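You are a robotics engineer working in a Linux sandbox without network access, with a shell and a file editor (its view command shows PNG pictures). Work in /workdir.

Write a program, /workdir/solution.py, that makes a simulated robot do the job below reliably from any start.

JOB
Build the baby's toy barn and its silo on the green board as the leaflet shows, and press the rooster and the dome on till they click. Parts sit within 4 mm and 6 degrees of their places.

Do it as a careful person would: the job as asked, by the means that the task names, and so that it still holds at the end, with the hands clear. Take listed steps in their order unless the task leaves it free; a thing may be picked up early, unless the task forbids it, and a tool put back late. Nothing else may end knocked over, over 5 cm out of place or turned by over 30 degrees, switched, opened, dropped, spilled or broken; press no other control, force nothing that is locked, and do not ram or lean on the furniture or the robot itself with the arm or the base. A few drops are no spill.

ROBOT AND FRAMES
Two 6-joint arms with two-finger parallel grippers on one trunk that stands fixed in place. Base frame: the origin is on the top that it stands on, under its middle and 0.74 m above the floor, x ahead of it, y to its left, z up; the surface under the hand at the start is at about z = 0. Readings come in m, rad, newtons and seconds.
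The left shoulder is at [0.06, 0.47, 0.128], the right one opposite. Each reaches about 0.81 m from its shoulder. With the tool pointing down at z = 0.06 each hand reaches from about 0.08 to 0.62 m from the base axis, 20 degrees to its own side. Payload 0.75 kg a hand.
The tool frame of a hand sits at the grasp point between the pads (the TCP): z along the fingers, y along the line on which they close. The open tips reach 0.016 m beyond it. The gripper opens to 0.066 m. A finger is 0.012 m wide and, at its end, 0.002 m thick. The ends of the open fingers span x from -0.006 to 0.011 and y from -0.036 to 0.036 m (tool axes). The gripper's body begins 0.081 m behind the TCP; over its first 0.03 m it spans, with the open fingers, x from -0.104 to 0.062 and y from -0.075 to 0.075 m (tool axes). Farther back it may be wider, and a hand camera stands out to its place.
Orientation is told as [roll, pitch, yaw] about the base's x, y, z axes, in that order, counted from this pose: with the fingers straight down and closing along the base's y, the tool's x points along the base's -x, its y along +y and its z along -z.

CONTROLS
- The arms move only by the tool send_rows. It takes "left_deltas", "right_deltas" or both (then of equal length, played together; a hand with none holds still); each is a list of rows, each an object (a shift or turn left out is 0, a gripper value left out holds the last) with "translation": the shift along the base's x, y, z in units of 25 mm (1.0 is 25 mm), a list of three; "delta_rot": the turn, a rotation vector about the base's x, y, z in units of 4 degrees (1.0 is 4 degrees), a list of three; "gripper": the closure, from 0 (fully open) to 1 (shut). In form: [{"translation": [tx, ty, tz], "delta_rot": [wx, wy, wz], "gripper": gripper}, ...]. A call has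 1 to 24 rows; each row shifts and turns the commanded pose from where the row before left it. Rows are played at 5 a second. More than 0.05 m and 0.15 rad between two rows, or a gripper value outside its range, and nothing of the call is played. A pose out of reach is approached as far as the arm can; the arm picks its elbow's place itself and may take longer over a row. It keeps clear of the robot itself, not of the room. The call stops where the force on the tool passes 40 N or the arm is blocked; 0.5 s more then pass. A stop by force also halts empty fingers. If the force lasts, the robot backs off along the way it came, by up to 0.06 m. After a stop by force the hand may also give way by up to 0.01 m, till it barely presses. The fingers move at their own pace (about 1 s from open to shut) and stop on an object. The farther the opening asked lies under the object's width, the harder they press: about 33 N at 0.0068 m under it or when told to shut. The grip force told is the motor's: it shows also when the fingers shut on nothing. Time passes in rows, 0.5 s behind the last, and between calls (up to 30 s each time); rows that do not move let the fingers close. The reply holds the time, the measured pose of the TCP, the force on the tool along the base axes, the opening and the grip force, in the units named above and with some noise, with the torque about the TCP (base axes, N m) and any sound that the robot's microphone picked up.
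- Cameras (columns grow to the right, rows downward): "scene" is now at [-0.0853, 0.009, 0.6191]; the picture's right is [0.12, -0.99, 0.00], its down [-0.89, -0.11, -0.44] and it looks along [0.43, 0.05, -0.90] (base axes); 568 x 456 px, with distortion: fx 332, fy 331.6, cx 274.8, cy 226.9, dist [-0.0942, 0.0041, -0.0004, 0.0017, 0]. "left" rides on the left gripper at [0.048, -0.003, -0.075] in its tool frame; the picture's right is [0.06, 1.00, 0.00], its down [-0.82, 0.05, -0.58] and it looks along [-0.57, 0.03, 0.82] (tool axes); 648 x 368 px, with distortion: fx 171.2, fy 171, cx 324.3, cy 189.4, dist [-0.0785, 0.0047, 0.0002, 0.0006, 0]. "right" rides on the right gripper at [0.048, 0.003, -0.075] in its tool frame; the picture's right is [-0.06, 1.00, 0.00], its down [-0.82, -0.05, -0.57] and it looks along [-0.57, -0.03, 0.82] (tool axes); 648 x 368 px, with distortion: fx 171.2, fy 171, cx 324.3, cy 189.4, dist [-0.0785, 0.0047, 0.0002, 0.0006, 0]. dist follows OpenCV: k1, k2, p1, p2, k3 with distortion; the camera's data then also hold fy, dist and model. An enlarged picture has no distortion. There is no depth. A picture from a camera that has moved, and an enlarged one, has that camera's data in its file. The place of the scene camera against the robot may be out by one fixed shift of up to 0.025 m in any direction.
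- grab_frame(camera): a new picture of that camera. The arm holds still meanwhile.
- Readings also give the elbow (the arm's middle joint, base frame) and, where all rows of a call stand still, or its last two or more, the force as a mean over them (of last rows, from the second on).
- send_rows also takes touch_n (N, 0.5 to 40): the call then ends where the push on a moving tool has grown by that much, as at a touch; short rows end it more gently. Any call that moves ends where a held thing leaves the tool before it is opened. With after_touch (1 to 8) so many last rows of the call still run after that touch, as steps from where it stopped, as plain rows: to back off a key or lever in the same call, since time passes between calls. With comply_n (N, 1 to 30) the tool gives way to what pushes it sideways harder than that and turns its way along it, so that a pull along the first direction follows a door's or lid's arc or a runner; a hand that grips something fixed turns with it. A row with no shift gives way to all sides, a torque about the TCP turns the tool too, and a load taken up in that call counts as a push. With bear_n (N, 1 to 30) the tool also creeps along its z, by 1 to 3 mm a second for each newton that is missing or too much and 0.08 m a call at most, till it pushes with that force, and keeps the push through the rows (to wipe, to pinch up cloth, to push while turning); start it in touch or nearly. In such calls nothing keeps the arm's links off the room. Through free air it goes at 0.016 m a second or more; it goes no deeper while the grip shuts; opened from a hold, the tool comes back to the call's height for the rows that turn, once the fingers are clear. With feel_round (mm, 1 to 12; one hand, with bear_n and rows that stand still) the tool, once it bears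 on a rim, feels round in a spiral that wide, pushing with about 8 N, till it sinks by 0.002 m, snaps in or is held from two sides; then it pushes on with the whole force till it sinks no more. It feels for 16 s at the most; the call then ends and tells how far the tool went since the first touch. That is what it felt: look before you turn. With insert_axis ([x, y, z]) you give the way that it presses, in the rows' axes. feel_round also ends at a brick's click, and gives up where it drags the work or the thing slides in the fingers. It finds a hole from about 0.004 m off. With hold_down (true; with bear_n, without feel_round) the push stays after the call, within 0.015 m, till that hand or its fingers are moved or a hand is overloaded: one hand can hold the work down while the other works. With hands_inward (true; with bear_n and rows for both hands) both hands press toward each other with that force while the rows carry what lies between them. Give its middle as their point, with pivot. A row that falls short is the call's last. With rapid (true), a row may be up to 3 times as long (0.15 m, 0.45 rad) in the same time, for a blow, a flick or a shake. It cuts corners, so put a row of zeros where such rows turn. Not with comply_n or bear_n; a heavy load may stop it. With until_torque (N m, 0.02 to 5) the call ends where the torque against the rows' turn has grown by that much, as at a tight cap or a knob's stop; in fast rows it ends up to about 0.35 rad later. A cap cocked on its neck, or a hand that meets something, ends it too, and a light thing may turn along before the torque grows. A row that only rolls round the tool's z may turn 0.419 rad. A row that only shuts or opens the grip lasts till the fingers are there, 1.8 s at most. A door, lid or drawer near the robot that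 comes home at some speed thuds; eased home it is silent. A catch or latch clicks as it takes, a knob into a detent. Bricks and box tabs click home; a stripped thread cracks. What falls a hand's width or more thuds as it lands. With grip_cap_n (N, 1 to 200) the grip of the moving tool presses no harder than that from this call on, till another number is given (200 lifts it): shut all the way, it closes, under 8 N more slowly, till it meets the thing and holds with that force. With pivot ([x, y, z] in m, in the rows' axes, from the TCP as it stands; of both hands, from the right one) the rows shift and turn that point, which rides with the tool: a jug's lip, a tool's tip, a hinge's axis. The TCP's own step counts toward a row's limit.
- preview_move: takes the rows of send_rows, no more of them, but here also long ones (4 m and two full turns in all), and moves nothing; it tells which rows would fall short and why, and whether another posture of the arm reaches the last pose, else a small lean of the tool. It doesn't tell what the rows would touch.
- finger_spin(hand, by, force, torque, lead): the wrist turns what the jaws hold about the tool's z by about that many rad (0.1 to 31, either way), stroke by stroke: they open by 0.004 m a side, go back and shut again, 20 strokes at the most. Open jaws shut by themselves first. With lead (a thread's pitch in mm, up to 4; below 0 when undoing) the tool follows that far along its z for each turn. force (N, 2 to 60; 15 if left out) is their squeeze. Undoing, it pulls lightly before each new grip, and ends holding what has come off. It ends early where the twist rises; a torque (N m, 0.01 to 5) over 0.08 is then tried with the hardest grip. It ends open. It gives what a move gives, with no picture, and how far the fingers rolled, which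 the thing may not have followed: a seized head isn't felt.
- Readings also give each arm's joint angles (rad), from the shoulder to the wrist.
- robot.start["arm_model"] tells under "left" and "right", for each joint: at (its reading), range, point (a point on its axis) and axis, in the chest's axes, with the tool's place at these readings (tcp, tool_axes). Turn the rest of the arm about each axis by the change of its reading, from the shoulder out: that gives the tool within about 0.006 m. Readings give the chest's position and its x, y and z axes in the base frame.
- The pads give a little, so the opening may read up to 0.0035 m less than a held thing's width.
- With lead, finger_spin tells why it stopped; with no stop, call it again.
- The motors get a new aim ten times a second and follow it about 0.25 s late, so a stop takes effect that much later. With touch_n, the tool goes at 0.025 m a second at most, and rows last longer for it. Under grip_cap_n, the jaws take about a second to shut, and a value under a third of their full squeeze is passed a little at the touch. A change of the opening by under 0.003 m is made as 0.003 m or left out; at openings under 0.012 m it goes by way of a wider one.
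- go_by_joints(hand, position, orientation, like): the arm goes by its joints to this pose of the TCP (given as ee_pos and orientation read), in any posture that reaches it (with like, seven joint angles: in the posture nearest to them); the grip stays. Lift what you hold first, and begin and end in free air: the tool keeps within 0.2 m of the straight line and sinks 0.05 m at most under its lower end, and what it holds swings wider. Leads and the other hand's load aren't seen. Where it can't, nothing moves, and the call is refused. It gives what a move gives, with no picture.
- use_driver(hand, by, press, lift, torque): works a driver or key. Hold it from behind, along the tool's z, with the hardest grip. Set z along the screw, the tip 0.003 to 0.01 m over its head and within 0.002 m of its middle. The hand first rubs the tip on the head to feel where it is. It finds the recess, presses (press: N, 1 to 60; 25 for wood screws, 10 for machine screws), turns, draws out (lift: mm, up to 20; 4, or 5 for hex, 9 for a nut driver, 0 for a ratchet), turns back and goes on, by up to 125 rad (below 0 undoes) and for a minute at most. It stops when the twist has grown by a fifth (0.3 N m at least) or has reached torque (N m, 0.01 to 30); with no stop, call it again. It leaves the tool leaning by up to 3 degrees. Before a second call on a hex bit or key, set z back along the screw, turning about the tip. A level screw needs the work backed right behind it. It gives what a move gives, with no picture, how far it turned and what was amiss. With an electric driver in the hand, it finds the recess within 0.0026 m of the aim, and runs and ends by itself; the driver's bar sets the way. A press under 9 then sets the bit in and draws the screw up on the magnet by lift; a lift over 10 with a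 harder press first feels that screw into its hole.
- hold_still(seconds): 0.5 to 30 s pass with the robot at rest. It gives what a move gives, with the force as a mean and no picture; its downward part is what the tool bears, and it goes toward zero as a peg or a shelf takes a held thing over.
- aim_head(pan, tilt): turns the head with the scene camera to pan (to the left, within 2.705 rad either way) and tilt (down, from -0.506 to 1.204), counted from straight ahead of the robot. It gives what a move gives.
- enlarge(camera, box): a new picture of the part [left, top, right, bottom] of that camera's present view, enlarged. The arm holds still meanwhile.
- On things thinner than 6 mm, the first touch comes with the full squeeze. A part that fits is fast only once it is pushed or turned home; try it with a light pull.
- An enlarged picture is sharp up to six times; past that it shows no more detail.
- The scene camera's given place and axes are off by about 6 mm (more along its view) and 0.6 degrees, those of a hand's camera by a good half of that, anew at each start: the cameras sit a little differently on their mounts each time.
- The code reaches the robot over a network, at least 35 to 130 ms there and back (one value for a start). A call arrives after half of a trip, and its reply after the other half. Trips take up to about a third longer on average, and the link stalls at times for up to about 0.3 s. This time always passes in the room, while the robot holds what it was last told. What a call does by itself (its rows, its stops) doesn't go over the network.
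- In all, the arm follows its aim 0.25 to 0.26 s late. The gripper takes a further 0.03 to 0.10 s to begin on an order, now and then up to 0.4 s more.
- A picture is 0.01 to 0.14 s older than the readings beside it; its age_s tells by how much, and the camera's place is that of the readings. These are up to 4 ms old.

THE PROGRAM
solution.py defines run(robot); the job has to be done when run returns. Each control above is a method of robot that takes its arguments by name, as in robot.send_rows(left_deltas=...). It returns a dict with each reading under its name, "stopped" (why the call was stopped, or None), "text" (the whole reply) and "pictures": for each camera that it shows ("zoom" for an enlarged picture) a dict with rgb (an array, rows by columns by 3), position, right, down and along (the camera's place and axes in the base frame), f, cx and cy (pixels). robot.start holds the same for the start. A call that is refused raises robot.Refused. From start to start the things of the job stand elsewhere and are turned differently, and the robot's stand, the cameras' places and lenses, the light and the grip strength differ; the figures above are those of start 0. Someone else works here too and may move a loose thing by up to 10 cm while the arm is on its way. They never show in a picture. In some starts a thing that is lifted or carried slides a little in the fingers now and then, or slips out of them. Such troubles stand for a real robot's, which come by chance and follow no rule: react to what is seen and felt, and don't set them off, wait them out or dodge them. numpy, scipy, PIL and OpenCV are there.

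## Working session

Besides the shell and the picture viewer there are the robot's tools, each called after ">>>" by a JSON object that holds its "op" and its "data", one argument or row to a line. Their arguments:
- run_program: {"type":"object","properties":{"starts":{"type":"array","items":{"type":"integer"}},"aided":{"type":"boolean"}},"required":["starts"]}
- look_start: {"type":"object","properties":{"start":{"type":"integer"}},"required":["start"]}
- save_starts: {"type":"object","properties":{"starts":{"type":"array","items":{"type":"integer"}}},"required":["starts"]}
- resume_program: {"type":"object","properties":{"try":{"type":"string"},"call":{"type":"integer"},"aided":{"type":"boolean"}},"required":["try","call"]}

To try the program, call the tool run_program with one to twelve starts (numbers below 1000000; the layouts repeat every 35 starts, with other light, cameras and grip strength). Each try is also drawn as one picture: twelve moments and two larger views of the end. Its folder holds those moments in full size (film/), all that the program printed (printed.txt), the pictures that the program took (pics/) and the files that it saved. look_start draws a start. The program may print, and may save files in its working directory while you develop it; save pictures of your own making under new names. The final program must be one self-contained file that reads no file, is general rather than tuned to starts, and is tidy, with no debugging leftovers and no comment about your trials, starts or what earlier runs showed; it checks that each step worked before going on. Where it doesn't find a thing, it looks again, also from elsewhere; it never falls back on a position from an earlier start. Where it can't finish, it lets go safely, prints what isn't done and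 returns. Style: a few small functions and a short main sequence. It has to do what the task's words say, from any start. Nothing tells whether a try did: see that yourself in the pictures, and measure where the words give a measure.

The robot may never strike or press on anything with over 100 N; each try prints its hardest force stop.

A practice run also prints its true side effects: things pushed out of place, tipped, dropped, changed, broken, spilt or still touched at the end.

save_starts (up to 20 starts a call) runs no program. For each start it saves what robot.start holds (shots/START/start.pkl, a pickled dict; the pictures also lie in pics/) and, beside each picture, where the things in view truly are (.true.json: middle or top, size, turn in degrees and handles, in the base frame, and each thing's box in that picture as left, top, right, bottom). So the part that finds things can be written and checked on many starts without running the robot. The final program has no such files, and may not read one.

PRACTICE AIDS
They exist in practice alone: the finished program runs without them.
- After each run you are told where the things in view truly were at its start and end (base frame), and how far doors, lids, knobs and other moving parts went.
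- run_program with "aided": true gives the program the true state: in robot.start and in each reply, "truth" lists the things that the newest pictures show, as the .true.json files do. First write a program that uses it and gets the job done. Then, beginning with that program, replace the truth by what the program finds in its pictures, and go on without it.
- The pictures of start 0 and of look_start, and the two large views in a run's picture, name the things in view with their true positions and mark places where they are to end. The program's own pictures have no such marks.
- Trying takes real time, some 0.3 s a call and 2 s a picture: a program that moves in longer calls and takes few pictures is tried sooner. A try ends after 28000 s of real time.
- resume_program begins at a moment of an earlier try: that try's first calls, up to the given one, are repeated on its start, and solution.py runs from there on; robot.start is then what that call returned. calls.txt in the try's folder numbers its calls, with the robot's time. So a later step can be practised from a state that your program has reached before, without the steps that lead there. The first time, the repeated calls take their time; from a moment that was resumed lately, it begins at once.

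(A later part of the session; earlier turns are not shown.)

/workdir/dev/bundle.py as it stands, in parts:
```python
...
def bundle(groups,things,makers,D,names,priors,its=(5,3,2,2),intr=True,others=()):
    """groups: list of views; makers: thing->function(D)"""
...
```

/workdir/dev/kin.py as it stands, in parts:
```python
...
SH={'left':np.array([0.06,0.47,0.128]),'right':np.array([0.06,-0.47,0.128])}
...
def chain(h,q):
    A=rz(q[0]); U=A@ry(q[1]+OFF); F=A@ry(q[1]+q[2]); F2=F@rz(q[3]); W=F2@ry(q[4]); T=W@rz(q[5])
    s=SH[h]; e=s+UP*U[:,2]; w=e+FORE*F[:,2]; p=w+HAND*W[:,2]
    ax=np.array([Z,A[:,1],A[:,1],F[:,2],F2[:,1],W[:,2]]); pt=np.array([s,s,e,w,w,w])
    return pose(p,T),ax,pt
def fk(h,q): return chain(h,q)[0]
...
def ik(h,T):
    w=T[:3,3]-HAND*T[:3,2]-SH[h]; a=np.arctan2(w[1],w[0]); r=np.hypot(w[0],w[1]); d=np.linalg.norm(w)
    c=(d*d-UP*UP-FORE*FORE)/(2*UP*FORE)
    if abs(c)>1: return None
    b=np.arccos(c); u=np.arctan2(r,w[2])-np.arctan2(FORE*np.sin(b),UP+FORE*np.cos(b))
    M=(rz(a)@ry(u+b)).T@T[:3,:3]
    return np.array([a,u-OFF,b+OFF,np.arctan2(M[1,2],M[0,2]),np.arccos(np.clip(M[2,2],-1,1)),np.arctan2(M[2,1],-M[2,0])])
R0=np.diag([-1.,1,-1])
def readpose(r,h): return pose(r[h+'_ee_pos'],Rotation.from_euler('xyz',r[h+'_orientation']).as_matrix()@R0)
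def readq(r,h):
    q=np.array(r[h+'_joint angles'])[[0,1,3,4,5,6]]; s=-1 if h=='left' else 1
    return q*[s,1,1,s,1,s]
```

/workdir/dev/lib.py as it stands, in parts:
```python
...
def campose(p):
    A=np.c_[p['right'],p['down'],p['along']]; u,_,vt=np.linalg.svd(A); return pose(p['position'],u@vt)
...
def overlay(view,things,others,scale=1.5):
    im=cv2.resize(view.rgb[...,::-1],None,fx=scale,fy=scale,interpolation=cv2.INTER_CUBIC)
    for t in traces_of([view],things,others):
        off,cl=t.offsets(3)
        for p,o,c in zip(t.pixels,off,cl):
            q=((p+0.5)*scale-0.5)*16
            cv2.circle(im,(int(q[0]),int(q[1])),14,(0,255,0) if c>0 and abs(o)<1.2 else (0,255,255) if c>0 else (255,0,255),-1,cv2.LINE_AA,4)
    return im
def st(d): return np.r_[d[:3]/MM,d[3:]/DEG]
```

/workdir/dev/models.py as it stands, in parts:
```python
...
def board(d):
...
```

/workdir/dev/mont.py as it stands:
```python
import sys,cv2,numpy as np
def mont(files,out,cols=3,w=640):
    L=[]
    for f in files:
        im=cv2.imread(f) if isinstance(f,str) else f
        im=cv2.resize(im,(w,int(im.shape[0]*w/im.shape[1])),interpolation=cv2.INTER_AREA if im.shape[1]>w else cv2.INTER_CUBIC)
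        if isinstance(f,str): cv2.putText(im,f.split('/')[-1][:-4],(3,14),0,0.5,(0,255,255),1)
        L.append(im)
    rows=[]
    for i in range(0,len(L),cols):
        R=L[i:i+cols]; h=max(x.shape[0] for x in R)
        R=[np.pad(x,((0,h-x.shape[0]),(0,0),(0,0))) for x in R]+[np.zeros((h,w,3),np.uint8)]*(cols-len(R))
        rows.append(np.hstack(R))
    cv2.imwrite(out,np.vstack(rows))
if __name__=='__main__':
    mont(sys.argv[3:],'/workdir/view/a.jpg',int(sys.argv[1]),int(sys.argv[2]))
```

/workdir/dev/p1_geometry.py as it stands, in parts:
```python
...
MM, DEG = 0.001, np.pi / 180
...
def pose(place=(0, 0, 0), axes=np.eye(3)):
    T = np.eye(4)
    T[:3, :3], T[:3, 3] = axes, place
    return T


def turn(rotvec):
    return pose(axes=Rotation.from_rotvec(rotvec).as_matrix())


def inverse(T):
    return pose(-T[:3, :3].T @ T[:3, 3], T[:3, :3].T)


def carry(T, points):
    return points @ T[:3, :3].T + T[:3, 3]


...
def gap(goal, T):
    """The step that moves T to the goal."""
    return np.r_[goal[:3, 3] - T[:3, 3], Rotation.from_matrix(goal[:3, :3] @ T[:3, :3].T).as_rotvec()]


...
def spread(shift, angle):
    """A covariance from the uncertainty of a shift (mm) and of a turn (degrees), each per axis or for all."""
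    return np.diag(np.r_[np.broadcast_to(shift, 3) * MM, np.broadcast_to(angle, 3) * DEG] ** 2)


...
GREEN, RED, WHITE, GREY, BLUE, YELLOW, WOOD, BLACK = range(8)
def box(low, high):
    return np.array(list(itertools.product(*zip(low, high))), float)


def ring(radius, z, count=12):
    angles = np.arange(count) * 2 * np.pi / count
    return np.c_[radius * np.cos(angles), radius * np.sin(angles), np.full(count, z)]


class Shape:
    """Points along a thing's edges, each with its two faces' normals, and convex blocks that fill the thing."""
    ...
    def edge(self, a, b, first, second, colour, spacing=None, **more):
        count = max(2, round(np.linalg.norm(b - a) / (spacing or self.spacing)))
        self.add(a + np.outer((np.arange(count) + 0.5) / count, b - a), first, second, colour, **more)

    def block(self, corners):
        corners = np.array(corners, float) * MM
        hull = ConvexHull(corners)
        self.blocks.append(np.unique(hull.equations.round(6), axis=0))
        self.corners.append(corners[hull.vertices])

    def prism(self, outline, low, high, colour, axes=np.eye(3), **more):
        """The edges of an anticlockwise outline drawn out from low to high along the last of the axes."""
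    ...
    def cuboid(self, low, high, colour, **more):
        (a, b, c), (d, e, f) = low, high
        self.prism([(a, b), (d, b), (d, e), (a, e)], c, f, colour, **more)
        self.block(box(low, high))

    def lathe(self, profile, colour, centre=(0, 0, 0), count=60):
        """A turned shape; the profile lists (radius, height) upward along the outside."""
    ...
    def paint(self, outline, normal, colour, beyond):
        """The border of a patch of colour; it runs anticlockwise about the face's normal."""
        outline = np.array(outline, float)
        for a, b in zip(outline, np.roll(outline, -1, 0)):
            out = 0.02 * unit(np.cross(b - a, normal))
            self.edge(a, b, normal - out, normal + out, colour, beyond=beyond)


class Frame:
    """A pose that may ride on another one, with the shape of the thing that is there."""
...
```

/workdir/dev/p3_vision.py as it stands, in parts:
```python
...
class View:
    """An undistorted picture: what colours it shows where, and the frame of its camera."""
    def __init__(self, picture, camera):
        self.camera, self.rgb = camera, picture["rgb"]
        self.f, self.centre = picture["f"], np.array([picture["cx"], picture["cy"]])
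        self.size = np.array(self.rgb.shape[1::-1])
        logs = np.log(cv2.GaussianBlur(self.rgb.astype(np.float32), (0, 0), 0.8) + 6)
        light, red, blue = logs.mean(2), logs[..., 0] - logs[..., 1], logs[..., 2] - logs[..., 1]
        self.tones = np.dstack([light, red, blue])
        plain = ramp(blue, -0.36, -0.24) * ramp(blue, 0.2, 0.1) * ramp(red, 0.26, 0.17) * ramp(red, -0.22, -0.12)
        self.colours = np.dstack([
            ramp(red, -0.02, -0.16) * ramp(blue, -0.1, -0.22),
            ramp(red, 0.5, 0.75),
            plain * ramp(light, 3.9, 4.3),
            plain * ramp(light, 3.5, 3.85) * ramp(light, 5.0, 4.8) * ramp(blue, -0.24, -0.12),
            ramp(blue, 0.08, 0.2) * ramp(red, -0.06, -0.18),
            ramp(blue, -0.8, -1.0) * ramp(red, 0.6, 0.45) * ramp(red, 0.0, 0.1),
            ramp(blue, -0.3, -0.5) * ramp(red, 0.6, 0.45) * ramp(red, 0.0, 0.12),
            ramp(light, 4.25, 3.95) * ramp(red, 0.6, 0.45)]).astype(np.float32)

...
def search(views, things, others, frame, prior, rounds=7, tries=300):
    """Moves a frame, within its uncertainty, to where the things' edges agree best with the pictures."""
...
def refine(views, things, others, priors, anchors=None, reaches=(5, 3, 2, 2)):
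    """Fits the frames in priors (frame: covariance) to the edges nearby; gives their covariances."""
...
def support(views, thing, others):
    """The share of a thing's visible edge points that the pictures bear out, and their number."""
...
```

View /workdir/view/a.jpg

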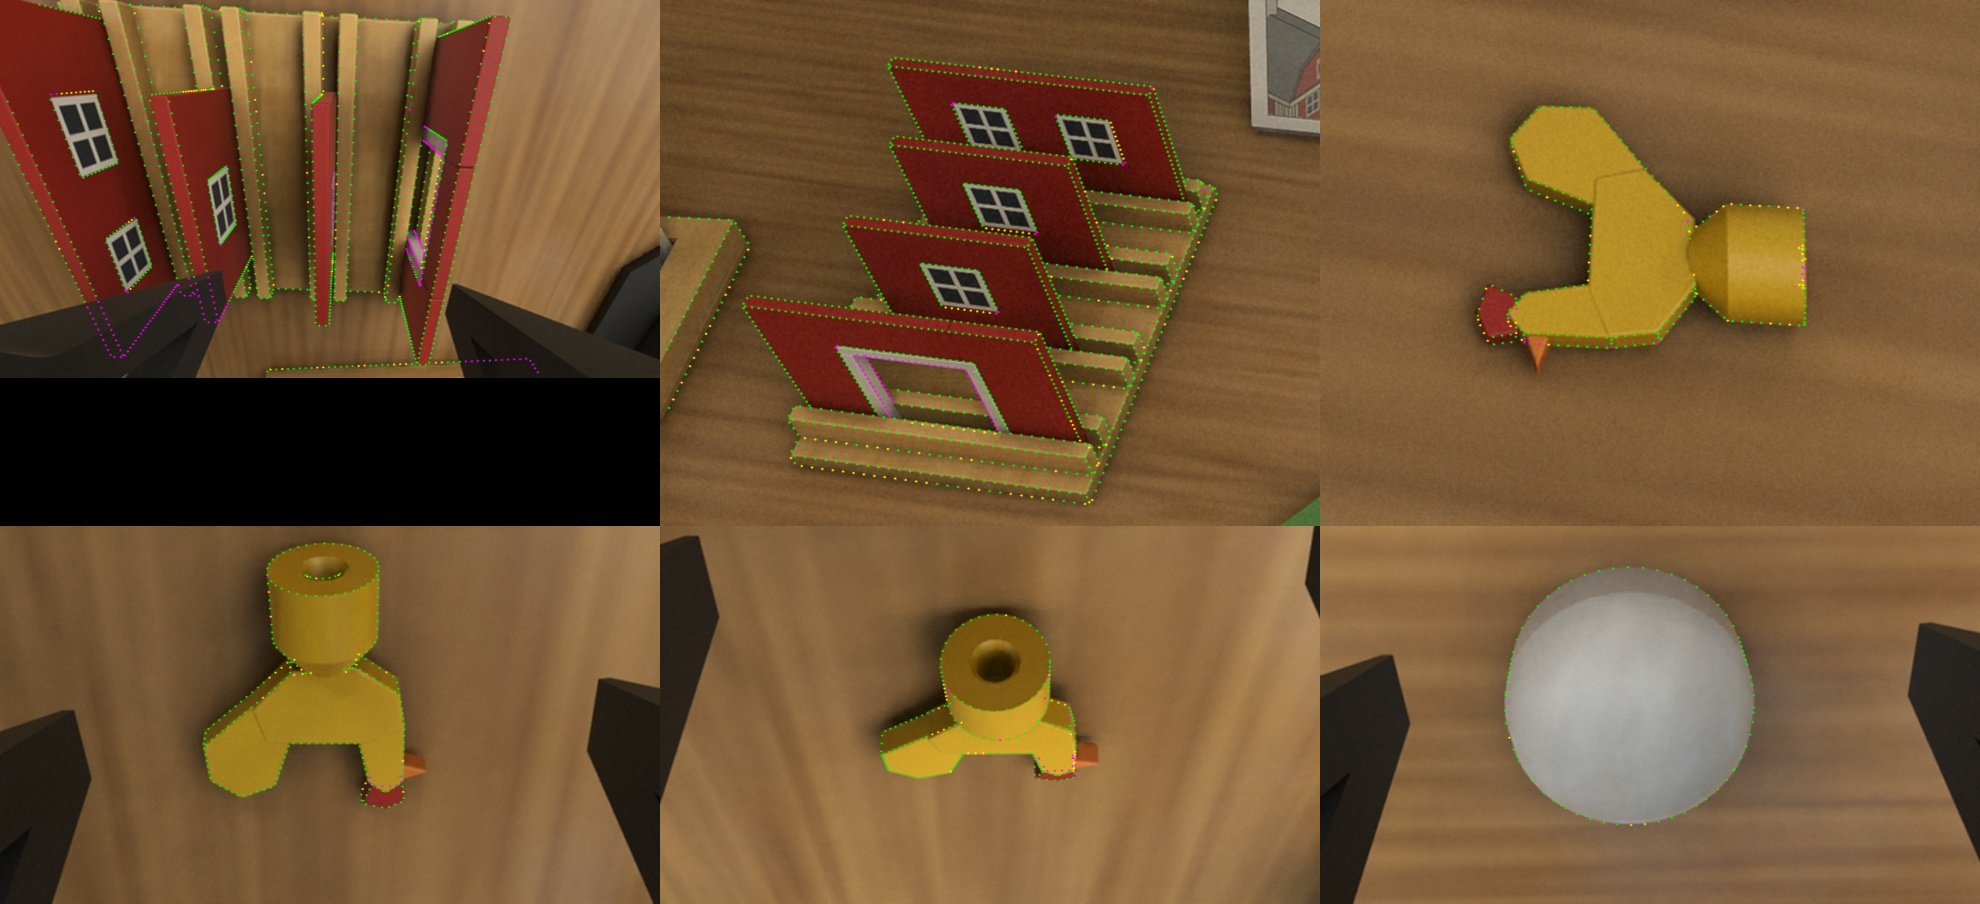

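```bash
cd /workdir; cat > dev/p2_models.py <<'E'


# ---------------------------------------------------------------- the toy

ACROSS_Y, ACROSS_X = np.array([X, Z, -Y]), np.array([Y, Z, X])
SOCKETS = [(-110, 48), (-110, -48), (30, 48), (30, -48)]
BARN, PEG = np.array([-40, 0, 0]) * MM, np.array([100, 0, 0]) * MM


def board_shape():
    shape = Shape(5)
    shape.prism([(-145, -80), (145, -80), (145, 80), (-145, 80)], 0, 20, GREEN)
    shape.block(box((-145, -80, 0), (145, 80, 18)))
    for (x, y), (out, along) in itertools.product(SOCKETS, ((X, Y), (Y, X), (-X, Y), (-Y, X))):
        middle = np.array([x, y, 18.5]) + 10.5 * out
        shape.edge(middle - 10.5 * along, middle + 10.5 * along, Z - out, -out, GREEN, spacing=1.5)
    shape.spacing = 2
    shape.lathe([(5, 20), (5, 129), (4, 130), (0, 130)], WOOD, PEG / MM, 24)
    shape.block(np.vstack([ring(5, 20), ring(5, 130)]) + PEG / MM)
    return shape


def post_shape():
    shape, outline = Shape(3), []
    for quarter in range(4):
        spin = turn(quarter * 90 * DEG * Z)
        outline += [spin[:2, :2] @ p for p in [(5.2, -3.55), (5.2, 3.55), (10, 3.55), (10, 10), (3.55, 10)]]
        shape.block(carry(spin, box((3.55, 3.55, 0), (10, 10, 99))))
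    shape.block(box((-5.2, -5.2, 0), (5.2, 5.2, 99)))
    shape.prism(outline, 0, 99, WHITE, rounding=1.0)
    return shape


def holder_shape():
    shape = Shape(5)
    shape.cuboid((-35, -110, 0), (35, 110, 19), WOOD)
    return shape


def wall_shape(half, windows):
    shape = Shape(3)
    shape.prism([(-half, 0), (half, 0), (half, 84), (-half, 84)], -3, 3, RED, ACROSS_Y, rounding=0.8)
    if windows:
        shape.block(box((-half, -3, 0), (half, 3, 84)))
        frames = [(x - 13.8, x + 13.8, 34.2, 64.2) for x in windows]
    else:
        doorway = (abs(shape.edges[:, 0]) < 31 * MM) & (shape.edges[:, 2] < MM)
        shape.edges = shape.edges[~doorway]
        for low, high in (((-half, -3, 0), (-25, 3, 84)), ((25, -3, 0), (half, 3, 84)), ((-25, -3, 58), (25, 3, 84))):
            shape.block(box(low, high))
        frames = [(-31.2, 31.2, 0, 64.2)]
    for a, b, low, high in frames:
        outline = np.array([(a, -3.3, low), (b, -3.3, low), (b, -3.3, high), (a, -3.3, high)])
        shape.paint(outline, -Y, WHITE, RED)
        shape.paint(outline * (-1, -1, 1), Y, WHITE, RED)
    shape.edges = shape.edges[(shape.edges[:, 9] == RED) | (shape.edges[:, 2] > MM / 2)]
    return shape


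def stand_shape():
    shape = Shape(6)
    shape.cuboid((-70, -97, 0), (70, 97, 8), WOOD)
    for slot, side in itertools.product((-75, -25, 25, 75), (-12, 4)):
        shape.cuboid((-70, slot + side, 8), (70, slot + side + 8, 22), WOOD)
    return shape


def roof_shape():
    shape = Shape(4)
    gable = [(-64.7, 0), (64.7, 0), (64.7, 6), (42, 42), (0, 60), (-42, 42), (-64.7, 6)]
    shape.prism(gable, -87, 87, GREY, ACROSS_X)
    shape.block([(x, y, z) for x in (-87, 87) for y, z in gable])
    shape.edges[shape.edges[:, 2] < MM / 10, 9:11] = WHITE
    shape.spacing = 2
    shape.cuboid((-15, -15, 50), (15, 15, 86), WHITE, rounding=1.0)
    shape.spacing = 1
    shape.lathe([(2.8, 86), (2.8, 96.4), (2.2, 97), (0, 97)], WOOD, count=24)
    shape.block(np.vstack([ring(2.8, 86, 6), ring(2.8, 97, 6)]))
    return shape


def rooster_shape():
    shape = Shape(1.5)
    body = [(-6.3, 18), (5.3, 17.3), (13, 23), (14.4, 30.3), (14.5, 44), (11.3, 46.8), (8, 44), (5.9, 34),
            (-7.3, 33.5), (-11, 44), (-18, 46.7), (-23.5, 42), (-23.7, 33.4)]
    shape.prism(body, -2.5, 2.5, YELLOW, ACROSS_Y, rounding=0.3)
    for piece in ((0, 1, 2, 3, 7, 8), (3, 4, 5, 6, 7), (0, 8, 9, 10, 11, 12)):
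        shape.block([(body[i][0], y, body[i][1]) for i in piece for y in (-2.5, 2.5)])
    shape.prism([(14.4, 45.4), (15.2, 49.6), (11.4, 51.5), (6.6, 49.8), (8.4, 45.4)], -2, 2, RED, ACROSS_Y)
    shape.lathe([(9 - 1e-3, 0), (9, 0), (9, 12), (4, 18.5)], YELLOW, count=40)
    shape.block(np.vstack([ring(9, 0), ring(9, 12), ring(4, 18.5)]))
    return shape


def drum_shape():
    shape = Shape(3)
    shape.lathe([(0, 0), (23.8, 0), (25, 1.2), (25, 46.8), (23.8, 48), (6.6, 48), (5.4, 45)], BLUE)
    shape.block(np.vstack([ring(25, 0.5, 16), ring(25, 47.5, 16)]))
    return shape


def dome_shape():
    shape, angles = Shape(3), np.linspace(0, np.pi / 2, 16)
    profile = [(0, 0), (26, 0)] + list(zip(26 * np.cos(angles), 13 + 21 * np.sin(angles)))
    shape.lathe(profile, WHITE, count=90)
    shape.block(np.vstack([ring(*profile[i]) for i in (1, 2, 6, 10, 14)]))
    return shape


def finger_shape(side):
    """One finger in the tool's axes, with its pad at y = 0."""
    shape, mirror = Shape(1.5), np.array([1, side, 1])
    front, back = np.array([7.8, 0, 16]), np.array([-2.1, 0, 16])
    ridge, spine = np.array([2.04, 4.32, -10]), np.array([-3.54, 1, -10])
    for a, b, first, second in ((front, back, Z, -Y),
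                                (front + 2 * Y, front + 2 * Y + 2 * ridge, np.cross(ridge, Y), np.cross(X, ridge)),
                                (back, back + 3 * spine, np.cross(Y, spine), np.cross(spine, X))):
        shape.edge(a * mirror, b * mirror, first * mirror, second * mirror, BLACK)
    tip = [front, back, front + 2 * Y, back + 2 * Y]
    shape.block(np.array(tip + [(22, 5, -45), (22, 29, -45), (-24, 5, -45), (-24, 20, -45)]) * mirror)
    shape.block(box((-26, 5, -81), (30, 42, -40)) * mirror)
    return shape


SHAPES = {"board": board_shape(), "post": post_shape(), "holder": holder_shape(), "stand": stand_shape(),
          "window wall": wall_shape(64.3, (-26.2, 26.2)), "end wall": wall_shape(42.3, (0,)),
          "door wall": wall_shape(64.3, ()), "roof": roof_shape(), "rooster": rooster_shape(),
          "drum": drum_shape(), "dome": dome_shape()}
E
sed -i 's/np.array(\[picture\["cx"\], picture\["cy"\]\])/np.array([picture["cx"], picture["cy"]]) - 0.5/' dev/p3_vision.py
cat >> dev/lib.py <<'E'
def truth_of(start):
    th={}
    for c in ['scene','left','right']:
        for t in json.load(open(f'/workdir/shots/{start%35}/pics/000_{c}.true.json'))['things']: th[(t['name'],tuple(t['centre']))]=t
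    return list(th.values())
NAME={'barn board':'board','corner post':'post','post holder':'holder','slotted stand':'stand','barn roof':'roof','rooster vane':'rooster','silo drum':'drum','silo dome':'dome'}
def true_frames(tr):
    out=[]
    for t in tr:
        n=NAME.get(t['name'],t['name'])
        if n not in SHAPES: continue
        T=pose(t['centre'])@turn(t['yaw']*DEG*Z)@turn(t['tilt']*DEG*X)@pose((0.0015 if n=='rooster' else 0,0,-t['size'][2]/2))
        if not t['tilt']: T[2,3]=t['foot_top_z'][0]
        out.append(Frame(T,None,SHAPES[n],n))
    return out
E
cat > dev/t6.py <<'E'
exec(open('/workdir/dev/lib.py').read()); exec(open('/workdir/dev/kin.py').read())
log=pickle.load(open('/workdir/runs/007_start29/log.pkl','rb'))
things=true_frames(truth_of(29)); B=[t for t in things if t.name=='board']
S=pickle.load(open('/workdir/shots/29/start.pkl','rb'))
for h in SH: print(h,st(gap(readpose(S,h),fk(h,readq(S,h)))), ik(h,readpose(S,h))-readq(S,h))
mount={h:inverse(readpose(S,h))@campose(S['pictures'][h]) for h in SH}
def pic(e): p=dict(e['pic']); p['rgb']=cv2.imdecode(p['rgb'],1); return p
out=[]; ims=[]
for h in SH:
    hand=Frame(np.eye(4)); cam=Frame(mount[h].copy(),hand); fs=[Frame(pose((0,s*.033,0)),hand,finger_shape(s)) for s in(1,-1)]
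    e=[e for e in log if e['kind']=='finger' and e['h']==h][0]; v=View(pic(e),cam)
    search([v],fs,[],cam,spread(4,.01)); refine([v],fs,[],{cam:spread(4,.01)}); print(h,'mount',st(gap(cam.T,mount[h])),[support([v],f,[]) for f in fs])
    prev=None
    for e in log:
        if e['h']!=h or not (e['kind']=='cal' or e['kind'].startswith('sw')): continue
        p=pic(e); read=campose(p)@inverse(mount[h]); v=View(p,cam)
        if e['kind']=='cal' or prev is None:
            hand.T=read.copy()
            for s in (spread(10,2.5),spread(4,1),spread(1.5,.4)): search([v],things,things+fs,hand,s)
        else: hand.T=prev@read; search([v],things,things+fs,hand,spread(1.5,.4))
        C=refine([v],things if e['kind']=='cal' else B,things+fs,{hand:spread(10,2)}); sup=support([v],B[0],things+fs)
        if e['kind']!='cal': prev=hand.T@inverse(read)
        out.append(dict(h=h,kind=e['kind'],read=read,true=hand.T.copy(),cmd=e['cmd'],C=C[hand],r=e['r'],sup=sup))
        if e['kind']=='cal' and len(out)%3==0: print(h,ik(h,read),st(gap(hand.T,read)),st(np.sqrt(np.diag(C[hand]))),'%.2f'%sup[0])
pickle.dump(out,open('/workdir/dev/cal29.pkl','wb'))
E
python3 dev/t6.py
```

```text
left [ 0.31 -0.05  0.15 -0.08 -0.11  0.06] [ 0. -0.  0.  0. -0. -0.]
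right [ 0.18  0.35 -0.4  -0.01 -0.01 -0.11] [ 0.  0. -0. -0. -0.  0.]
left mount [-3.98 -0.38  2.68 -0.   -0.01 -0.01] [(np.float64(1.0), 42), (np.float64(1.0), 43)]
left [-1.26  0.01  1.69 -0.22  1.2   0.69] [-3.98 -4.63 -1.24 -2.29 -1.36 -0.1 ] [0.27 0.26 0.38 0.08 0.08 0.04] 0.95
left [-0.92  0.08  1.57  0.05  1.19 -0.16] [-3.04 -4.51  0.66 -1.47 -1.58 -0.75] [0.26 0.23 0.23 0.06 0.07 0.03] 0.96
left [-1.3   0.17  1.65  0.61  1.2  -1.39] [-6.68 -8.4  -0.06 -1.15 -0.44 -1.41] [0.18 0.16 0.12 0.03 0.07 0.02] 0.93
left [-1.11  0.06  1.64  0.42  1.02 -0.8 ] [-6.35 -7.14  2.26 -1.12 -1.11 -1.17] [0.31 0.26 0.17 0.05 0.09 0.03] 0.87
left [-1.07  0.46  1.12  0.    1.61  0.39] [-4.61 -6.72 -1.17 -1.35 -1.87 -0.52] [0.37 0.34 0.2  0.11 0.12 0.04] 0.99
left [-1.05  0.14  1.45  0.    1.59 -0.93] [-3.73 -8.03 -0.39 -1.4  -1.13 -0.52] [0.2  0.24 0.14 0.05 0.07 0.02] 0.93
left [-1.36  0.19  1.46  0.19  1.8   0.56] [-3.77 -7.63 -1.17 -1.68 -0.37 -0.62] [0.24 0.44 0.32 0.12 0.08 0.06] 0.95
left [-1.25  0.64  0.79  0.34  1.66 -1.37] [-4.89 -8.66 -0.19 -1.28 -0.86 -0.96] [0.14 0.24 0.13 0.04 0.06 0.02] 0.90
right mount [ 3.25  1.93  2.12 -0.   -0.    0.  ] [(np.float64(1.0), 43), (np.float64(1.0), 42)]
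right [ 1.44 -0.17  1.93 -0.36  0.87  0.66] [-0.96 -7.11 -7.89 -0.17  2.71 -3.22] [0.23 0.15 0.34 0.04 0.08 0.02] 0.90
right [ 1.21  0.4   1.25 -0.34  1.55  1.6 ] [-2.92 -5.23 -4.47 -0.08  3.12 -2.83] [0.17 0.23 0.14 0.05 0.07 0.03] 0.84
right [1.03 0.55 0.94 0.21 1.95 0.65] [-0.14 -3.37  2.01 -0.05  3.5  -1.29] [0.32 0.31 0.24 0.07 0.1  0.03] 0.75
right [ 1.18  0.29  1.39  0.34  1.44 -1.38] [ 1.88 -2.43  3.07  0.08  3.8  -1.93] [0.37 0.34 0.41 0.1  0.1  0.04] 0.92
right [ 1.25  0.42  1.15 -0.13  1.26  0.39] [-0.78 -7.3  -3.85  0.27  3.14 -2.17] [0.4  0.37 0.22 0.1  0.13 0.05] 0.97
right [ 1.34  0.2   1.37 -0.    1.58 -0.97] [-2.14 -4.86 -0.44 -0.13  2.95 -2.09] [0.3  0.17 0.23 0.05 0.09 0.02] 0.95
right [ 1.19  0.58  0.89 -0.32  1.55  1.14] [-0.6  -6.36 -4.37  0.47  3.55 -2.09] [0.2  0.2  0.11 0.03 0.08 0.02] 0.81
right [1.13 0.47 0.94 0.   1.74 0.94] [-1.78 -4.82 -0.53  0.02  3.47 -1.48] [0.22 0.25 0.15 0.04 0.06 0.01] 0.88
right [ 1.1   0.32  1.3  -0.    1.53  0.08] [-3.37 -3.66 -1.42  0.14  2.83 -2.12] [0.14 0.17 0.2  0.05 0.05 0.03] 0.96
```

```bash
cd /workdir; cat > dev/t7.py <<'E'
exec(open('/workdir/dev/lib.py').read()); exec(open('/workdir/dev/kin.py').read())
out=pickle.load(open('/workdir/dev/cal29.pkl','rb'))
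np.set_printoptions(precision=1)
for j in range(6):
    E=[e for e in out if e['kind']==f'sw{j}']; h='left'
    c0=ik(h,E[0]['cmd']); t0=ik(h,E[0]['true'])
    print('joint',j,'(mrad)')
    for nm,f in (('cmd ',lambda e:ik(h,e['cmd'])-c0),('read',lambda e:ik(h,e['read'])-c0),('true-read',lambda e:ik(h,e['true'])-ik(h,e['read']))):
        print('  ',nm,np.array([f(e)[j] for e in E])*1000)
    print('   std of true-read over all joints',np.std([ik(h,e['true'])-ik(h,e['read']) for e in E],0)*1000)
for h in SH:
    print(h)
    for e in out:
        if e['kind']=='cal' and e['h']==h:
            q=ik(h,e['read']); print(np.round(q,2).tolist(),(ik(h,e['true'])-q)*1000,(ik(h,e['cmd'])-q)*1000)
    break
E
python3 dev/t7.py
```

```text
joint 0 (mrad)
   cmd  [  0.   5.  10.  15.  20.  15.  10.   5.   0.  -5. -10. -15. -20. -15. -10.  -5.   0.]
   read [ -5.    1.4   3.7   9.1  14.6  14.6  11.5   4.7   0.7  -4.3  -9.5 -13.9 -19.1 -19.1 -16.8 -10.   -6.4]
   true-read [-12.5 -12.7 -11.5 -11.9 -11.2 -10.5 -11.2 -11.3 -12.1 -12.7 -12.1 -12.6 -12.3 -12.5 -12.8 -12.4 -11.6]
   std of true-read over all joints [0.7 2.  3.1 0.8 2.4 0.6]
joint 1 (mrad)
   cmd  [  0.   5.  10.  15.  20.  15.  10.   5.   0.  -5. -10. -15. -20. -15. -10.  -5.   0.]
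   read [12.  12.7 12.9 17.2 27.4 27.3 27.7 27.6 28.9 28.6 28.3 25.9 26.4 25.9 25.1 24.7 24.9]
   true-read [ -9.3  -9.7  -9.  -11.1  -9.7  -9.2  -8.3  -7.1 -11.6 -11.2 -11.   -8.   -8.5  -8.3  -9.9  -9.  -10. ]
   std of true-read over all joints [0.3 1.2 2.  0.4 1.4 0.3]
joint 2 (mrad)
   cmd  [  0.   5.  10.  15.  20.  15.  10.   5.   0.  -5. -10. -15. -20. -15. -10.  -5.   0.]
   read [  0.3   5.1   5.3  12.2  16.7  16.6  16.1   8.1   7.3  -5.   -5.9 -12.4 -13.5 -13.  -11.3  -8.6   1.7]
   true-read [19.9 21.1 20.7 20.8 25.3 21.9 17.8 23.9 19.6 22.5 21.9 21.5 23.1 18.1 15.9 19.8 23.7]
   std of true-read over all joints [0.6 1.5 2.3 0.7 1.8 0.4]
joint 3 (mrad)
   cmd  [  0.  10.  20.  30.  40.  30.  20.  10.  -0. -10. -20. -30. -40. -30. -20. -10.  -0.]
   read [  1.3   7.6  18.2  26.8  41.1  39.3  26.9  17.1   4.1  -7.9 -20.9 -21.  -35.1 -28.7 -22.3 -16.3  -1.6]
   true-read [ 2.2  1.8  1.3 -0.6  0.3  0.3  0.6  1.2  1.6  1.3  2.   1.7  1.5  1.1  1.2  1.6  1.3]
   std of true-read over all joints [0.4 1.3 2.2 0.7 1.7 0.4]
joint 4 (mrad)
   cmd  [  0.  10.  20.  30.  40.  30.  20.  10.   0. -10. -20. -30. -40. -30. -20. -10.   0.]
   read [  5.6   9.   21.1  30.9  47.5  38.5  29.2  19.5  10.4  -0.4  -9.8 -19.9 -31.7 -29.8 -21.2  -0.6   1.5]
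   true-read [-46.1 -45.  -47.3 -44.8 -50.8 -48.6 -46.6 -47.7 -45.5 -43.4 -44.3 -42.  -41.9 -42.2 -43.8 -47.  -46.1]
   std of true-read over all joints [0.7 2.1 3.1 0.8 2.4 0.6]
joint 5 (mrad)
   cmd  [  0.  10.  20.  30.  40.  30.  20.  10.   0. -10. -20. -30. -40. -30. -20. -10.   0.]
   read [  5.4  10.6  15.4  32.4  38.2  34.9  34.9  24.5   9.5  -5.2  -9.8 -27.8 -31.1 -31.1 -25.1  -9.5  -4.1]
   true-read [0.8 1.1 1.1 1.1 0.7 1.1 0.7 1.  0.4 0.9 0.9 0.8 0.6 0.5 0.9 1.3 0.9]
   std of true-read over all joints [0.3 1.  1.8 0.4 1.3 0.2]
left
[-1.08, 0.11, 1.59, -0.0, 1.47, -1.43] [-21.7   2.   -1.7   6.3 -27.9 -13.5] [ -1.   -1.5 -15.4   0.4  -0.7  -4.8]
[-1.16, 0.19, 1.43, 0.0, 1.54, -0.16] [-15.8  -0.6  -0.6   2.2 -26.5  -8.8] [ -1.1  -4.6 -10.   -0.4   0.8  -1. ]
[-1.26, 0.01, 1.69, -0.22, 1.2, 0.69] [-19.9 -15.5  29.4  11.1 -61.9  -7.4] [  3.1 -35.3  -0.8  -7.5  -1.2   8.4]
[-1.2, 0.15, 1.65, -0.3, 0.82, 0.55] [-18.7 -11.6  18.8  16.9 -49.4 -14.8] [  5.9  -4.3  -6.8 -11.5 -12.   -0.7]
[-1.26, 0.55, 0.85, -0.24, 1.52, 0.77] [ -9.4  -3.8   7.8   1.8 -39.6  -4.5] [  0.5  -5.5 -11.9  -3.    1.5   7.9]
[-0.92, 0.08, 1.57, 0.05, 1.19, -0.16] [-14.6 -17.4  27.9   8.5 -47.4  -5.3] [  2.5 -44.    9.4   4.7 -11.2  -8.9]
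[-1.09, 0.3, 1.23, 0.0, 1.63, -1.33] [-18.1  -1.1   3.8   4.8 -32.  -10. ] [ -2.   -5.2 -11.8  -3.4   2.6  -5.8]
[-1.24, 0.37, 1.19, -0.34, 1.59, 1.53] [-13.7 -15.7  29.    4.7 -59.   -0.1] [ -0.1   0.4 -17.1  -7.8  -0.4   6.5]
[-1.3, 0.17, 1.65, 0.61, 1.2, -1.39] [-20.3   1.8   1.2   7.8 -21.9 -11.9] [ -2.3 -36.3  -3.4   4.7  -3.6  -7.3]
[-0.8, 0.12, 1.69, -0.6, 1.16, 1.33] [-13.9 -19.7  32.9   2.6 -60.4  10.5] [  8.1 -32.5  -3.4 -12.1   4.    9.8]
[-0.96, 0.46, 1.11, 0.01, 1.93, 0.06] [-10.1  -7.9  16.1  -1.8 -36.6  -3.4] [ -3.3  -4.7 -11.7   4.6   3.8  -6.8]
[-1.11, 0.06, 1.64, 0.42, 1.02, -0.8] [-22.9  -6.5  10.2  18.5 -25.5 -18.6] [ -3.8 -35.3   1.6   8.9  -6.8 -14. ]
[-1.25, 0.19, 1.46, 0.0, 1.5, -1.05] [ -6.9   8.3 -13.4 -10.4 -19.4   0.5] [ -2.3   2.  -17.9  -3.6   7.5  -8.7]
[-1.09, 0.45, 1.02, 0.0, 1.68, -1.17] [-15.2  -8.3  16.2   3.2 -40.7  -6.9] [  4.1  -3.1 -15.9  -2.    5.1  -5.8]
[-1.07, 0.46, 1.12, 0.0, 1.61, 0.39] [-22.3 -14.2  26.3  17.2 -48.2 -13.9] [  5.8 -41.4   6.2  -1.7  -7.8   6.7]
[-1.25, 0.14, 1.55, 0.12, 1.16, -0.35] [-27.3  -6.1  15.1  24.5 -40.2 -25. ] [  0.3 -38.5   1.2   2.3  -4.7  -4.8]
[-1.26, 0.41, 1.24, -0.44, 1.08, 0.85] [-10.8  -3.7   9.    3.5 -43.4  -3.6] [  3.5  -6.1  -5.  -15.3 -10.4  12.8]
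[-1.05, 0.14, 1.45, 0.0, 1.59, -0.93] [-20.6  -3.4   5.5   5.1 -33.  -11.8] [  3.4 -36.8   0.9  -0.1   3.4  -5.7]
[-1.17, 0.31, 1.18, 0.22, 1.4, -0.7] [-17.1  -7.8  11.9   8.2 -31.  -10.4] [-3.2 -4.6 -4.4  7.1 -7.5 -2.6]
[-1.37, 0.08, 1.73, 0.6, 1.14, -1.29] [-23.9   4.2  -0.6  10.9 -19.7 -15.5] [ -2.5 -38.9   7.4   4.   -8.3  -8.2]
[-1.36, 0.19, 1.46, 0.19, 1.8, 0.56] [-14.3   2.2  -4.9  -1.7 -26.2  -8.7] [ 4.1 -4.  -9.7 -1.7 -0.1  7.5]
[-1.12, 0.38, 1.12, 0.0, 1.66, 0.61] [-10.1 -19.7  35.7   2.  -54.4   0.5] [ 6.9 -7.  -5.1 -4.2 -8.8  5. ]
[-1.12, 0.03, 1.78, -0.37, 0.85, 0.67] [-20.7 -17.3  27.7  15.9 -57.3 -12.8] [  5.  -35.1   2.   -9.2  -4.2   6.7]
[-1.25, 0.64, 0.79, 0.34, 1.66, -1.37] [-16.2   3.7  -3.4   6.7 -25.2  -7.5] [ -1.9  -3.5 -12.9   2.3   3.6  -6.1]
[-1.17, 0.03, 1.68, 0.0, 1.46, -1.12] [-23.4   3.1  -4.1   5.  -26.  -14.7] [  5.9 -30.4  -6.7  -3.2   0.2   6.8]
[-1.37, 0.09, 1.68, -0.08, 0.79, 0.13] [-20.2  -7.5  15.   22.6 -45.5 -22.6] [ -0.6  -5.1   0.5  -3.  -12.2   3.8]
```

```bash
cd /workdir; cat > dev/t8.py <<'E'
exec(open('/workdir/dev/lib.py').read()); exec(open('/workdir/dev/kin.py').read())
from scipy.optimize import least_squares
out=pickle.load(open('/workdir/dev/cal29.pkl','rb'))
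def grav(h,q):
    T,ax,pt=chain(h,q); s,e,w=pt[0],pt[2],pt[3]; p=T[:3,3]
    ms=[(0.79,s+(e-s)*.7,2),(0.75,e+(w-e)*.5,4),(0.12,w,5),(0.55,p-0.11*T[:3,2]-0.012*T[:3,0],6)]
    return np.array([sum(ax[j]@np.cross(c-pt[j],[0,0,-9.81*m]) for m,c,n in ms if j<n) for j in range(6)])
for h in SH:
    E=[e for e in out if e['kind']=='cal' and e['h']==h and e['sup'][0]>.7]
    Q=[ik(h,e['read']) for e in E]; G=[grav(h,q) for q in Q]; dq=[ik(h,e['cmd'])-q for e,q in zip(E,Q)]
    for name,use in (('offsets+base',[0,1]),('+hand',[0,1,2]),('+sag',[0,1,2,3]),('+sag no hand',[0,1,3]),('+sag+drive',[0,1,2,3,4]),('+sag+sin',[0,1,2,3,5,6])):
        m=np.zeros((7,6)); m[use]=1
        sig=np.array([[.03]*6,[.005]*3+[.005]*3,[.005]*3+[.01]*3,[.03]*6,[.3]*6,[.02]*6,[.02]*6])
        def res(x,raw=False):
            x=x.reshape(7,6); R=[]
            for e,q,g,d in zip(E,Q,G,dq):
                y=x*m; T=fk(h,q+y[0]+y[3]*g+y[4]*d+y[5]*np.sin(q)+y[6]*np.cos(q)); T=pose(y[1,:3])@turn(y[1,3:])@T@pose(y[2,:3])@turn(y[2,3:])
                R.append(gap(e['true'],T))
            R=np.array(R)
            return R if raw else np.r_[(R/np.r_[[.0005]*3,[.002]*3]).ravel(),(x/sig).ravel()]
        s=least_squares(res,np.zeros(42)); R=res(s.x,True); print(h,name,st(R.std(0)))
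        if name in('+sag','+sag+drive'): print(s.x.reshape(7,6)[use]*1000)
    print(np.array(G)[:4])
E
python3 dev/t8.py
```

```text
left offsets+base [0.93 1.35 0.75 0.23 0.31 0.1 ]
left +hand [0.84 0.71 0.68 0.17 0.3  0.1 ]
left +sag [0.84 0.7  0.68 0.16 0.28 0.1 ]
[[ -1.17 -11.84 -10.7    5.49 -31.06   9.37]
 [ -6.62  -2.13  -6.37   4.17   5.41   2.94]
 [  1.11  -0.86  -2.8   -3.87   2.52   1.04]
 [  0.     0.51   3.27 -16.06 -13.71  -1.73]]
left +sag no hand [0.88 1.28 0.7  0.25 0.31 0.09]
left +sag+drive [0.82 0.71 0.69 0.16 0.28 0.09]
[[  -1.23   -9.     -9.69    5.43  -31.42    9.11]
 [  -6.54   -1.87   -6.07    3.84    5.07    2.92]
 [   1.21   -0.84   -2.94   -3.85    2.55    1.01]
 [  -0.      0.34    2.73  -14.69  -14.42   -2.55]
 [-150.64   12.97   26.91   20.04   28.21  -52.93]]
left +sag+sin [0.82 0.66 0.66 0.16 0.28 0.1 ]
[[ 0.    4.82  3.05 -0.06  0.    0.  ]
 [ 0.    5.34  3.13 -0.01  0.06  0.  ]
 [ 0.    4.44  3.21  0.13  0.16 -0.  ]
 [ 0.    5.3   3.29  0.12  0.27  0.  ]]
right offsets+base [1.22 1.63 0.77 0.45 0.35 0.12]
right +hand [1.14 1.54 0.8  0.45 0.31 0.09]
right +sag [1.16 1.54 0.81 0.44 0.31 0.1 ]
[[-22.93  -7.89  -8.59  58.41  23.05  10.87]
 [  1.27  -0.87  -5.64  -1.45  -3.94  -0.1 ]
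 [  0.35  -0.3   -0.96   3.96   3.28   1.21]
 [  0.     0.45   2.54  -5.19 -12.43  11.54]]
right +sag no hand [1.2  1.6  0.8  0.45 0.33 0.13]
right +sag+drive [1.18 1.53 0.79 0.44 0.31 0.1 ]
[[ -22.93   -6.35   -6.54   58.35   23.54   10.87]
 [   1.23   -0.86   -5.65   -1.07   -3.85   -0.12]
 [   0.34   -0.28   -1.02    4.01    3.26    1.21]
 [   0.      0.37    1.7    -9.06  -11.55   10.64]
 [ -40.9    26.2    40.47 -164.48   26.36  -87.91]]
right +sag+sin [1.13 1.55 0.73 0.42 0.29 0.12]
[[ 0.    3.46  3.31  0.15  0.26 -0.  ]
 [ 0.    7.25  3.37 -0.13  0.29  0.  ]
 [ 0.    6.4   3.08  0.06  0.01 -0.  ]
 [ 0.    6.36  3.04  0.22 -0.03 -0.  ]]
```

```bash
cd /workdir; cat > dev/t8.py <<'E'
exec(open('/workdir/dev/lib.py').read()); exec(open('/workdir/dev/kin.py').read())
from scipy.optimize import least_squares
out=pickle.load(open('/workdir/dev/cal29.pkl','rb'))
def grav(h,q):
    T,ax,pt=chain(h,q); s,e,w=pt[0],pt[2],pt[3]; p=T[:3,3]
    ms=[(0.79,s+(e-s)*.7,2),(0.75,e+(w-e)*.5,4),(0.12,w,5),(0.55,p-0.11*T[:3,2]-0.012*T[:3,0],6)]
    return np.array([sum(ax[j]@np.cross(c-pt[j],[0,0,-9.81*m]) for m,c,n in ms if j<n) for j in range(6)])
for h in SH:
    E=[e for e in out if e['kind']=='cal' and e['h']==h]
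    Q=[ik(h,e['read']) for e in E]; G=[grav(h,q) for q in Q]; dq=[ik(h,e['cmd'])-q for e,q in zip(E,Q)]
    V=[np.sign(b-a) for a,b in zip([ik(h,pose((.25,.47 if h=='left' else -.47,.3),R0))]+Q,Q)]
    for name,use in (('sag',[0,1,2,3]),('+tanh',[0,1,2,3,4]),('+dir',[0,1,2,3,5]),('+both',[0,1,2,3,4,5]),('+sin2',[0,1,2,3,6,7])):
        m=np.zeros((8,6)); m[use]=1
        sig=np.array([[.03]*6,[.005]*3+[.005]*3,[.005]*3+[.01]*3,[.03]*6,[.01]*6,[.01]*6,[.01]*6,[.01]*6])
        def res(x,raw=False):
            x=x.reshape(8,6); R=[]
            for e,q,g,d in zip(E,Q,G,V):
                y=x*m; T=fk(h,q+y[0]+y[3]*g+y[4]*np.tanh(g/.05)+y[5]*d+y[6]*np.sin(2*q)+y[7]*np.cos(2*q)); T=pose(y[1,:3])@turn(y[1,3:])@T@pose(y[2,:3])@turn(y[2,3:])
                R.append(gap(e['true'],T) if raw<2 else ik(h,e['true'])-ik(h,T))
            R=np.array(R)
            return R if raw else np.r_[(R/np.r_[[.0005]*3,[.002]*3]).ravel(),(x/sig).ravel()]
        s=least_squares(res,np.zeros(48),loss='soft_l1'); R=res(s.x,True); print(h,name,st(R.std(0)),st(np.median(abs(R),0)))
        if name in('+both',): print(s.x.reshape(8,6)[use]*1000)
        if name=='sag' and h=='right':
            for r,g,e in zip(R,G,E): print(st(r),g[3:5],'%.2f'%e['sup'][0])
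E
python3 dev/t8.py
```

```text
left sag [0.86 0.68 0.67 0.16 0.3  0.09] [0.48 0.55 0.35 0.12 0.11 0.03]
left +tanh [0.87 0.68 0.68 0.15 0.3  0.1 ] [0.44 0.53 0.34 0.1  0.11 0.03]
left +dir [0.85 0.7  0.67 0.15 0.3  0.09] [0.51 0.52 0.34 0.11 0.12 0.04]
left +both [0.85 0.69 0.67 0.15 0.3  0.09] [0.5  0.51 0.34 0.11 0.12 0.03]
[[ -0.04  -4.56  -2.92   6.06 -31.23   9.43]
 [ -7.24  -2.59  -3.25  -0.28   4.04   1.92]
 [  1.22  -0.87  -2.52  -3.39   0.66   1.01]
 [ -0.     0.43   0.83  -8.45  -1.39  -1.05]
 [ -0.    -0.5   -0.32  -0.46  -1.86  -2.4 ]
 [ -0.38   0.21   0.35  -0.05  -0.02  -0.2 ]]
left +sin2 [0.85 0.66 0.67 0.16 0.3  0.09] [0.4  0.51 0.34 0.12 0.1  0.03]
right sag [1.15 1.39 0.84 0.47 0.32 0.1 ] [0.62 0.46 0.47 0.08 0.18 0.06]
[-2.06 -0.29 -2.03  0.22 -0.78 -0.17] [0.15 0.26] 0.90
[ 1.17 -2.17 -0.39  0.52  0.22  0.09] [-0.13  0.29] 0.98
[-0.44 -0.1   1.32  0.24 -0.13  0.1 ] [0.06 0.01] 0.81
[-0.31  0.67 -0.16 -0.32 -0.2  -0.09] [ 0.22 -0.03] 0.84
[ 0.37 -0.85  0.46  0.08  0.06 -0.02] [-0.06  0.  ] 0.88
[-3.5  -6.24 -1.47  2.28 -0.61 -0.3 ] [-0.19 -0.13] 0.99
[ 1.    0.58 -0.65 -0.08  0.53 -0.  ] [-0.06 -0.09] 0.75
[-0.61  0.05  0.02 -0.05 -0.05  0.12] [0.01 0.04] 0.92
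[-0.62  0.21  1.88 -0.11 -0.3  -0.1 ] [-0.31  0.04] 0.91
[ 2.58  0.4   0.48 -0.07  0.7   0.06] [-0.22  0.02] 0.92
[-0.99 -0.8  -0.08 -0.04 -0.16  0.18] [ 0.04 -0.1 ] 0.87
[-0.3   0.23 -0.42  0.07 -0.14  0.18] [0.16 0.12] 0.91
[-0.55 -1.72 -0.65  0.28 -0.25  0.04] [0.08 0.2 ] 0.97
[-0.72  0.91  0.38 -0.05 -0.17  0.03] [ 0.06 -0.02] 0.90
[ 0.85  0.39 -0.08 -0.13  0.21 -0.  ] [ 0.22 -0.03] 0.91
[ 0.16 -0.23  0.5   0.07  0.01 -0.07] [-0.05  0.03] 0.95
[ 0.15  0.31 -0.42 -0.01  0.02  0.01] [-0.    0.06] 0.96
[ 1.6  -0.39  0.29 -0.01  0.42  0.  ] [0.16 0.13] 0.96
[ 0.67 -0.59  0.17  0.14  0.15 -0.01] [0.21 0.09] 0.81
[-0.08 -0.62  0.67  0.04  0.05 -0.02] [0.22 0.  ] 0.78
[ 0.84  0.6  -0.08 -0.21  0.23  0.  ] [-0.05  0.02] 0.87
[ 0.41 -0.29  0.   -0.02  0.2   0.01] [0.05 0.03] 0.88
[-0.3   0.31  0.69 -0.04 -0.12 -0.06] [-0.22 -0.02] 0.92
[ 0.2   0.52  0.83 -0.06  0.04 -0.17] [0.15 0.25] 0.62
[-0.88  0.2  -0.83 -0.06 -0.16  0.05] [0.01 0.06] 0.96
[ 0.62  0.85 -1.47 -0.35  0.39 -0.05] [0.04 0.05] 0.87
right +tanh [1.15 1.39 0.84 0.47 0.32 0.1 ] [0.62 0.46 0.47 0.07 0.18 0.06]
right +dir [1.17 1.4  0.82 0.47 0.31 0.1 ] [0.52 0.4  0.46 0.09 0.19 0.05]
right +both [1.18 1.39 0.83 0.47 0.31 0.1 ] [0.52 0.43 0.47 0.09 0.19 0.05]
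[[-18.14  -4.1    3.37  57.44  22.08  16.53]
 [  2.46  -2.46  -5.67  -5.05  -1.17   0.47]
 [  0.25  -0.25  -0.55   5.72   2.7    1.63]
 [ -0.    -0.32  -1.78  -0.56  -3.17   0.82]
 [ -0.    -0.45   0.37  -0.33  -0.57   1.85]
 [  0.22   0.2   -0.52  -0.49  -0.26  -0.06]]
right +sin2 [1.17 1.38 0.78 0.48 0.3  0.11] [0.64 0.44 0.42 0.11 0.17 0.06]
```

```bash
cd /workdir; cat > dev/t9.py <<'E'
exec(open('/workdir/dev/lib.py').read()); exec(open('/workdir/dev/kin.py').read()); exec(open('/workdir/dev/models.py').read()); exec(open('/workdir/dev/bundle.py').read())
log=pickle.load(open('/workdir/runs/007_start29/log.pkl','rb')); out=pickle.load(open('/workdir/dev/cal29.pkl','rb'))
things=true_frames(truth_of(29)); B=[t for t in things if t.name=='board']
S=pickle.load(open('/workdir/shots/29/start.pkl','rb'))
mount={h:inverse(readpose(S,h))@campose(S['pictures'][h]) for h in SH}
def pic(e): p=dict(e['pic']); p['rgb']=cv2.imdecode(p['rgb'],1); return p
sh={'left':(-3.98,-.38,2.68),'right':(3.25,1.93,2.12)}
O=[o for o in out if o['kind']=='cal']; L=[e for e in log if e['kind']=='cal']
views=[];pri={}
for o,e in zip(O,L):
    h=o['h']; hand=Frame(o['true'].copy()); cam=Frame(pose(np.array(sh[h])*MM)@mount[h],hand); v=View(pic(e),cam); v.kind=h
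    v.fs=[Frame(pose((0,s*.033,0)),hand,finger_shape(s)) for s in(1,-1)]; views.append(v); pri[hand]=spread(20,5)
_tr=traces_of
def traces_of(views,things,others): return [t for v in views for t in _tr([v],things,list(others)+v.fs)]
ims=[overlay(views[i],things,things) for i in (26,31,35)]
B[0].shape=board(D)
bundle(views,B,{B[0]:board},D,['sx0','sx1','sy','sw','px','pr','bh'],pri,its=(4,4,3,3,2,2,2),others=things)
ims+=[overlay(views[i],things,things) for i in (26,31,35)]
for o,v in zip(O,views): o['true']=v.camera.parent.T
pickle.dump(O,open('/workdir/dev/cal29b.pkl','wb'))
mont(ims,'/workdir/view/a.jpg',3,660)
E
python3 dev/t9.py; sed "s/cal29.pkl/cal29b.pkl/; s/,('+tanh'.*)):/,):/; s/and h=='right'/and h==''/" dev/t8.py > /tmp/t.py; python3 /tmp/t.py
```

```text
reach 4 n 18013 mad 0.253
reach 4 n 17920 mad 0.263
reach 3 n 17890 mad 0.25
reach 3 n 17885 mad 0.249
reach 2 n 17844 mad 0.234
reach 2 n 17846 mad 0.229
reach 2 n 17830 mad 0.226
sx0=-109.83(0.06), sx1=30.38(0.06), sy=48.07(0.02), sw=10.58(0.02), px=100.40(0.09), pr=4.67(0.02), bh=21.31(0.20)
left [-0.3   0.15] 0.0007
right [-0.05 -0.35] -0.0037
left sag [0.82 1.6  0.71 0.52 0.27 0.06] [0.3  0.34 0.28 0.07 0.08 0.04]
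right sag [1.04 1.25 0.77 0.36 0.34 0.12] [0.41 0.31 0.37 0.11 0.14 0.07]
```

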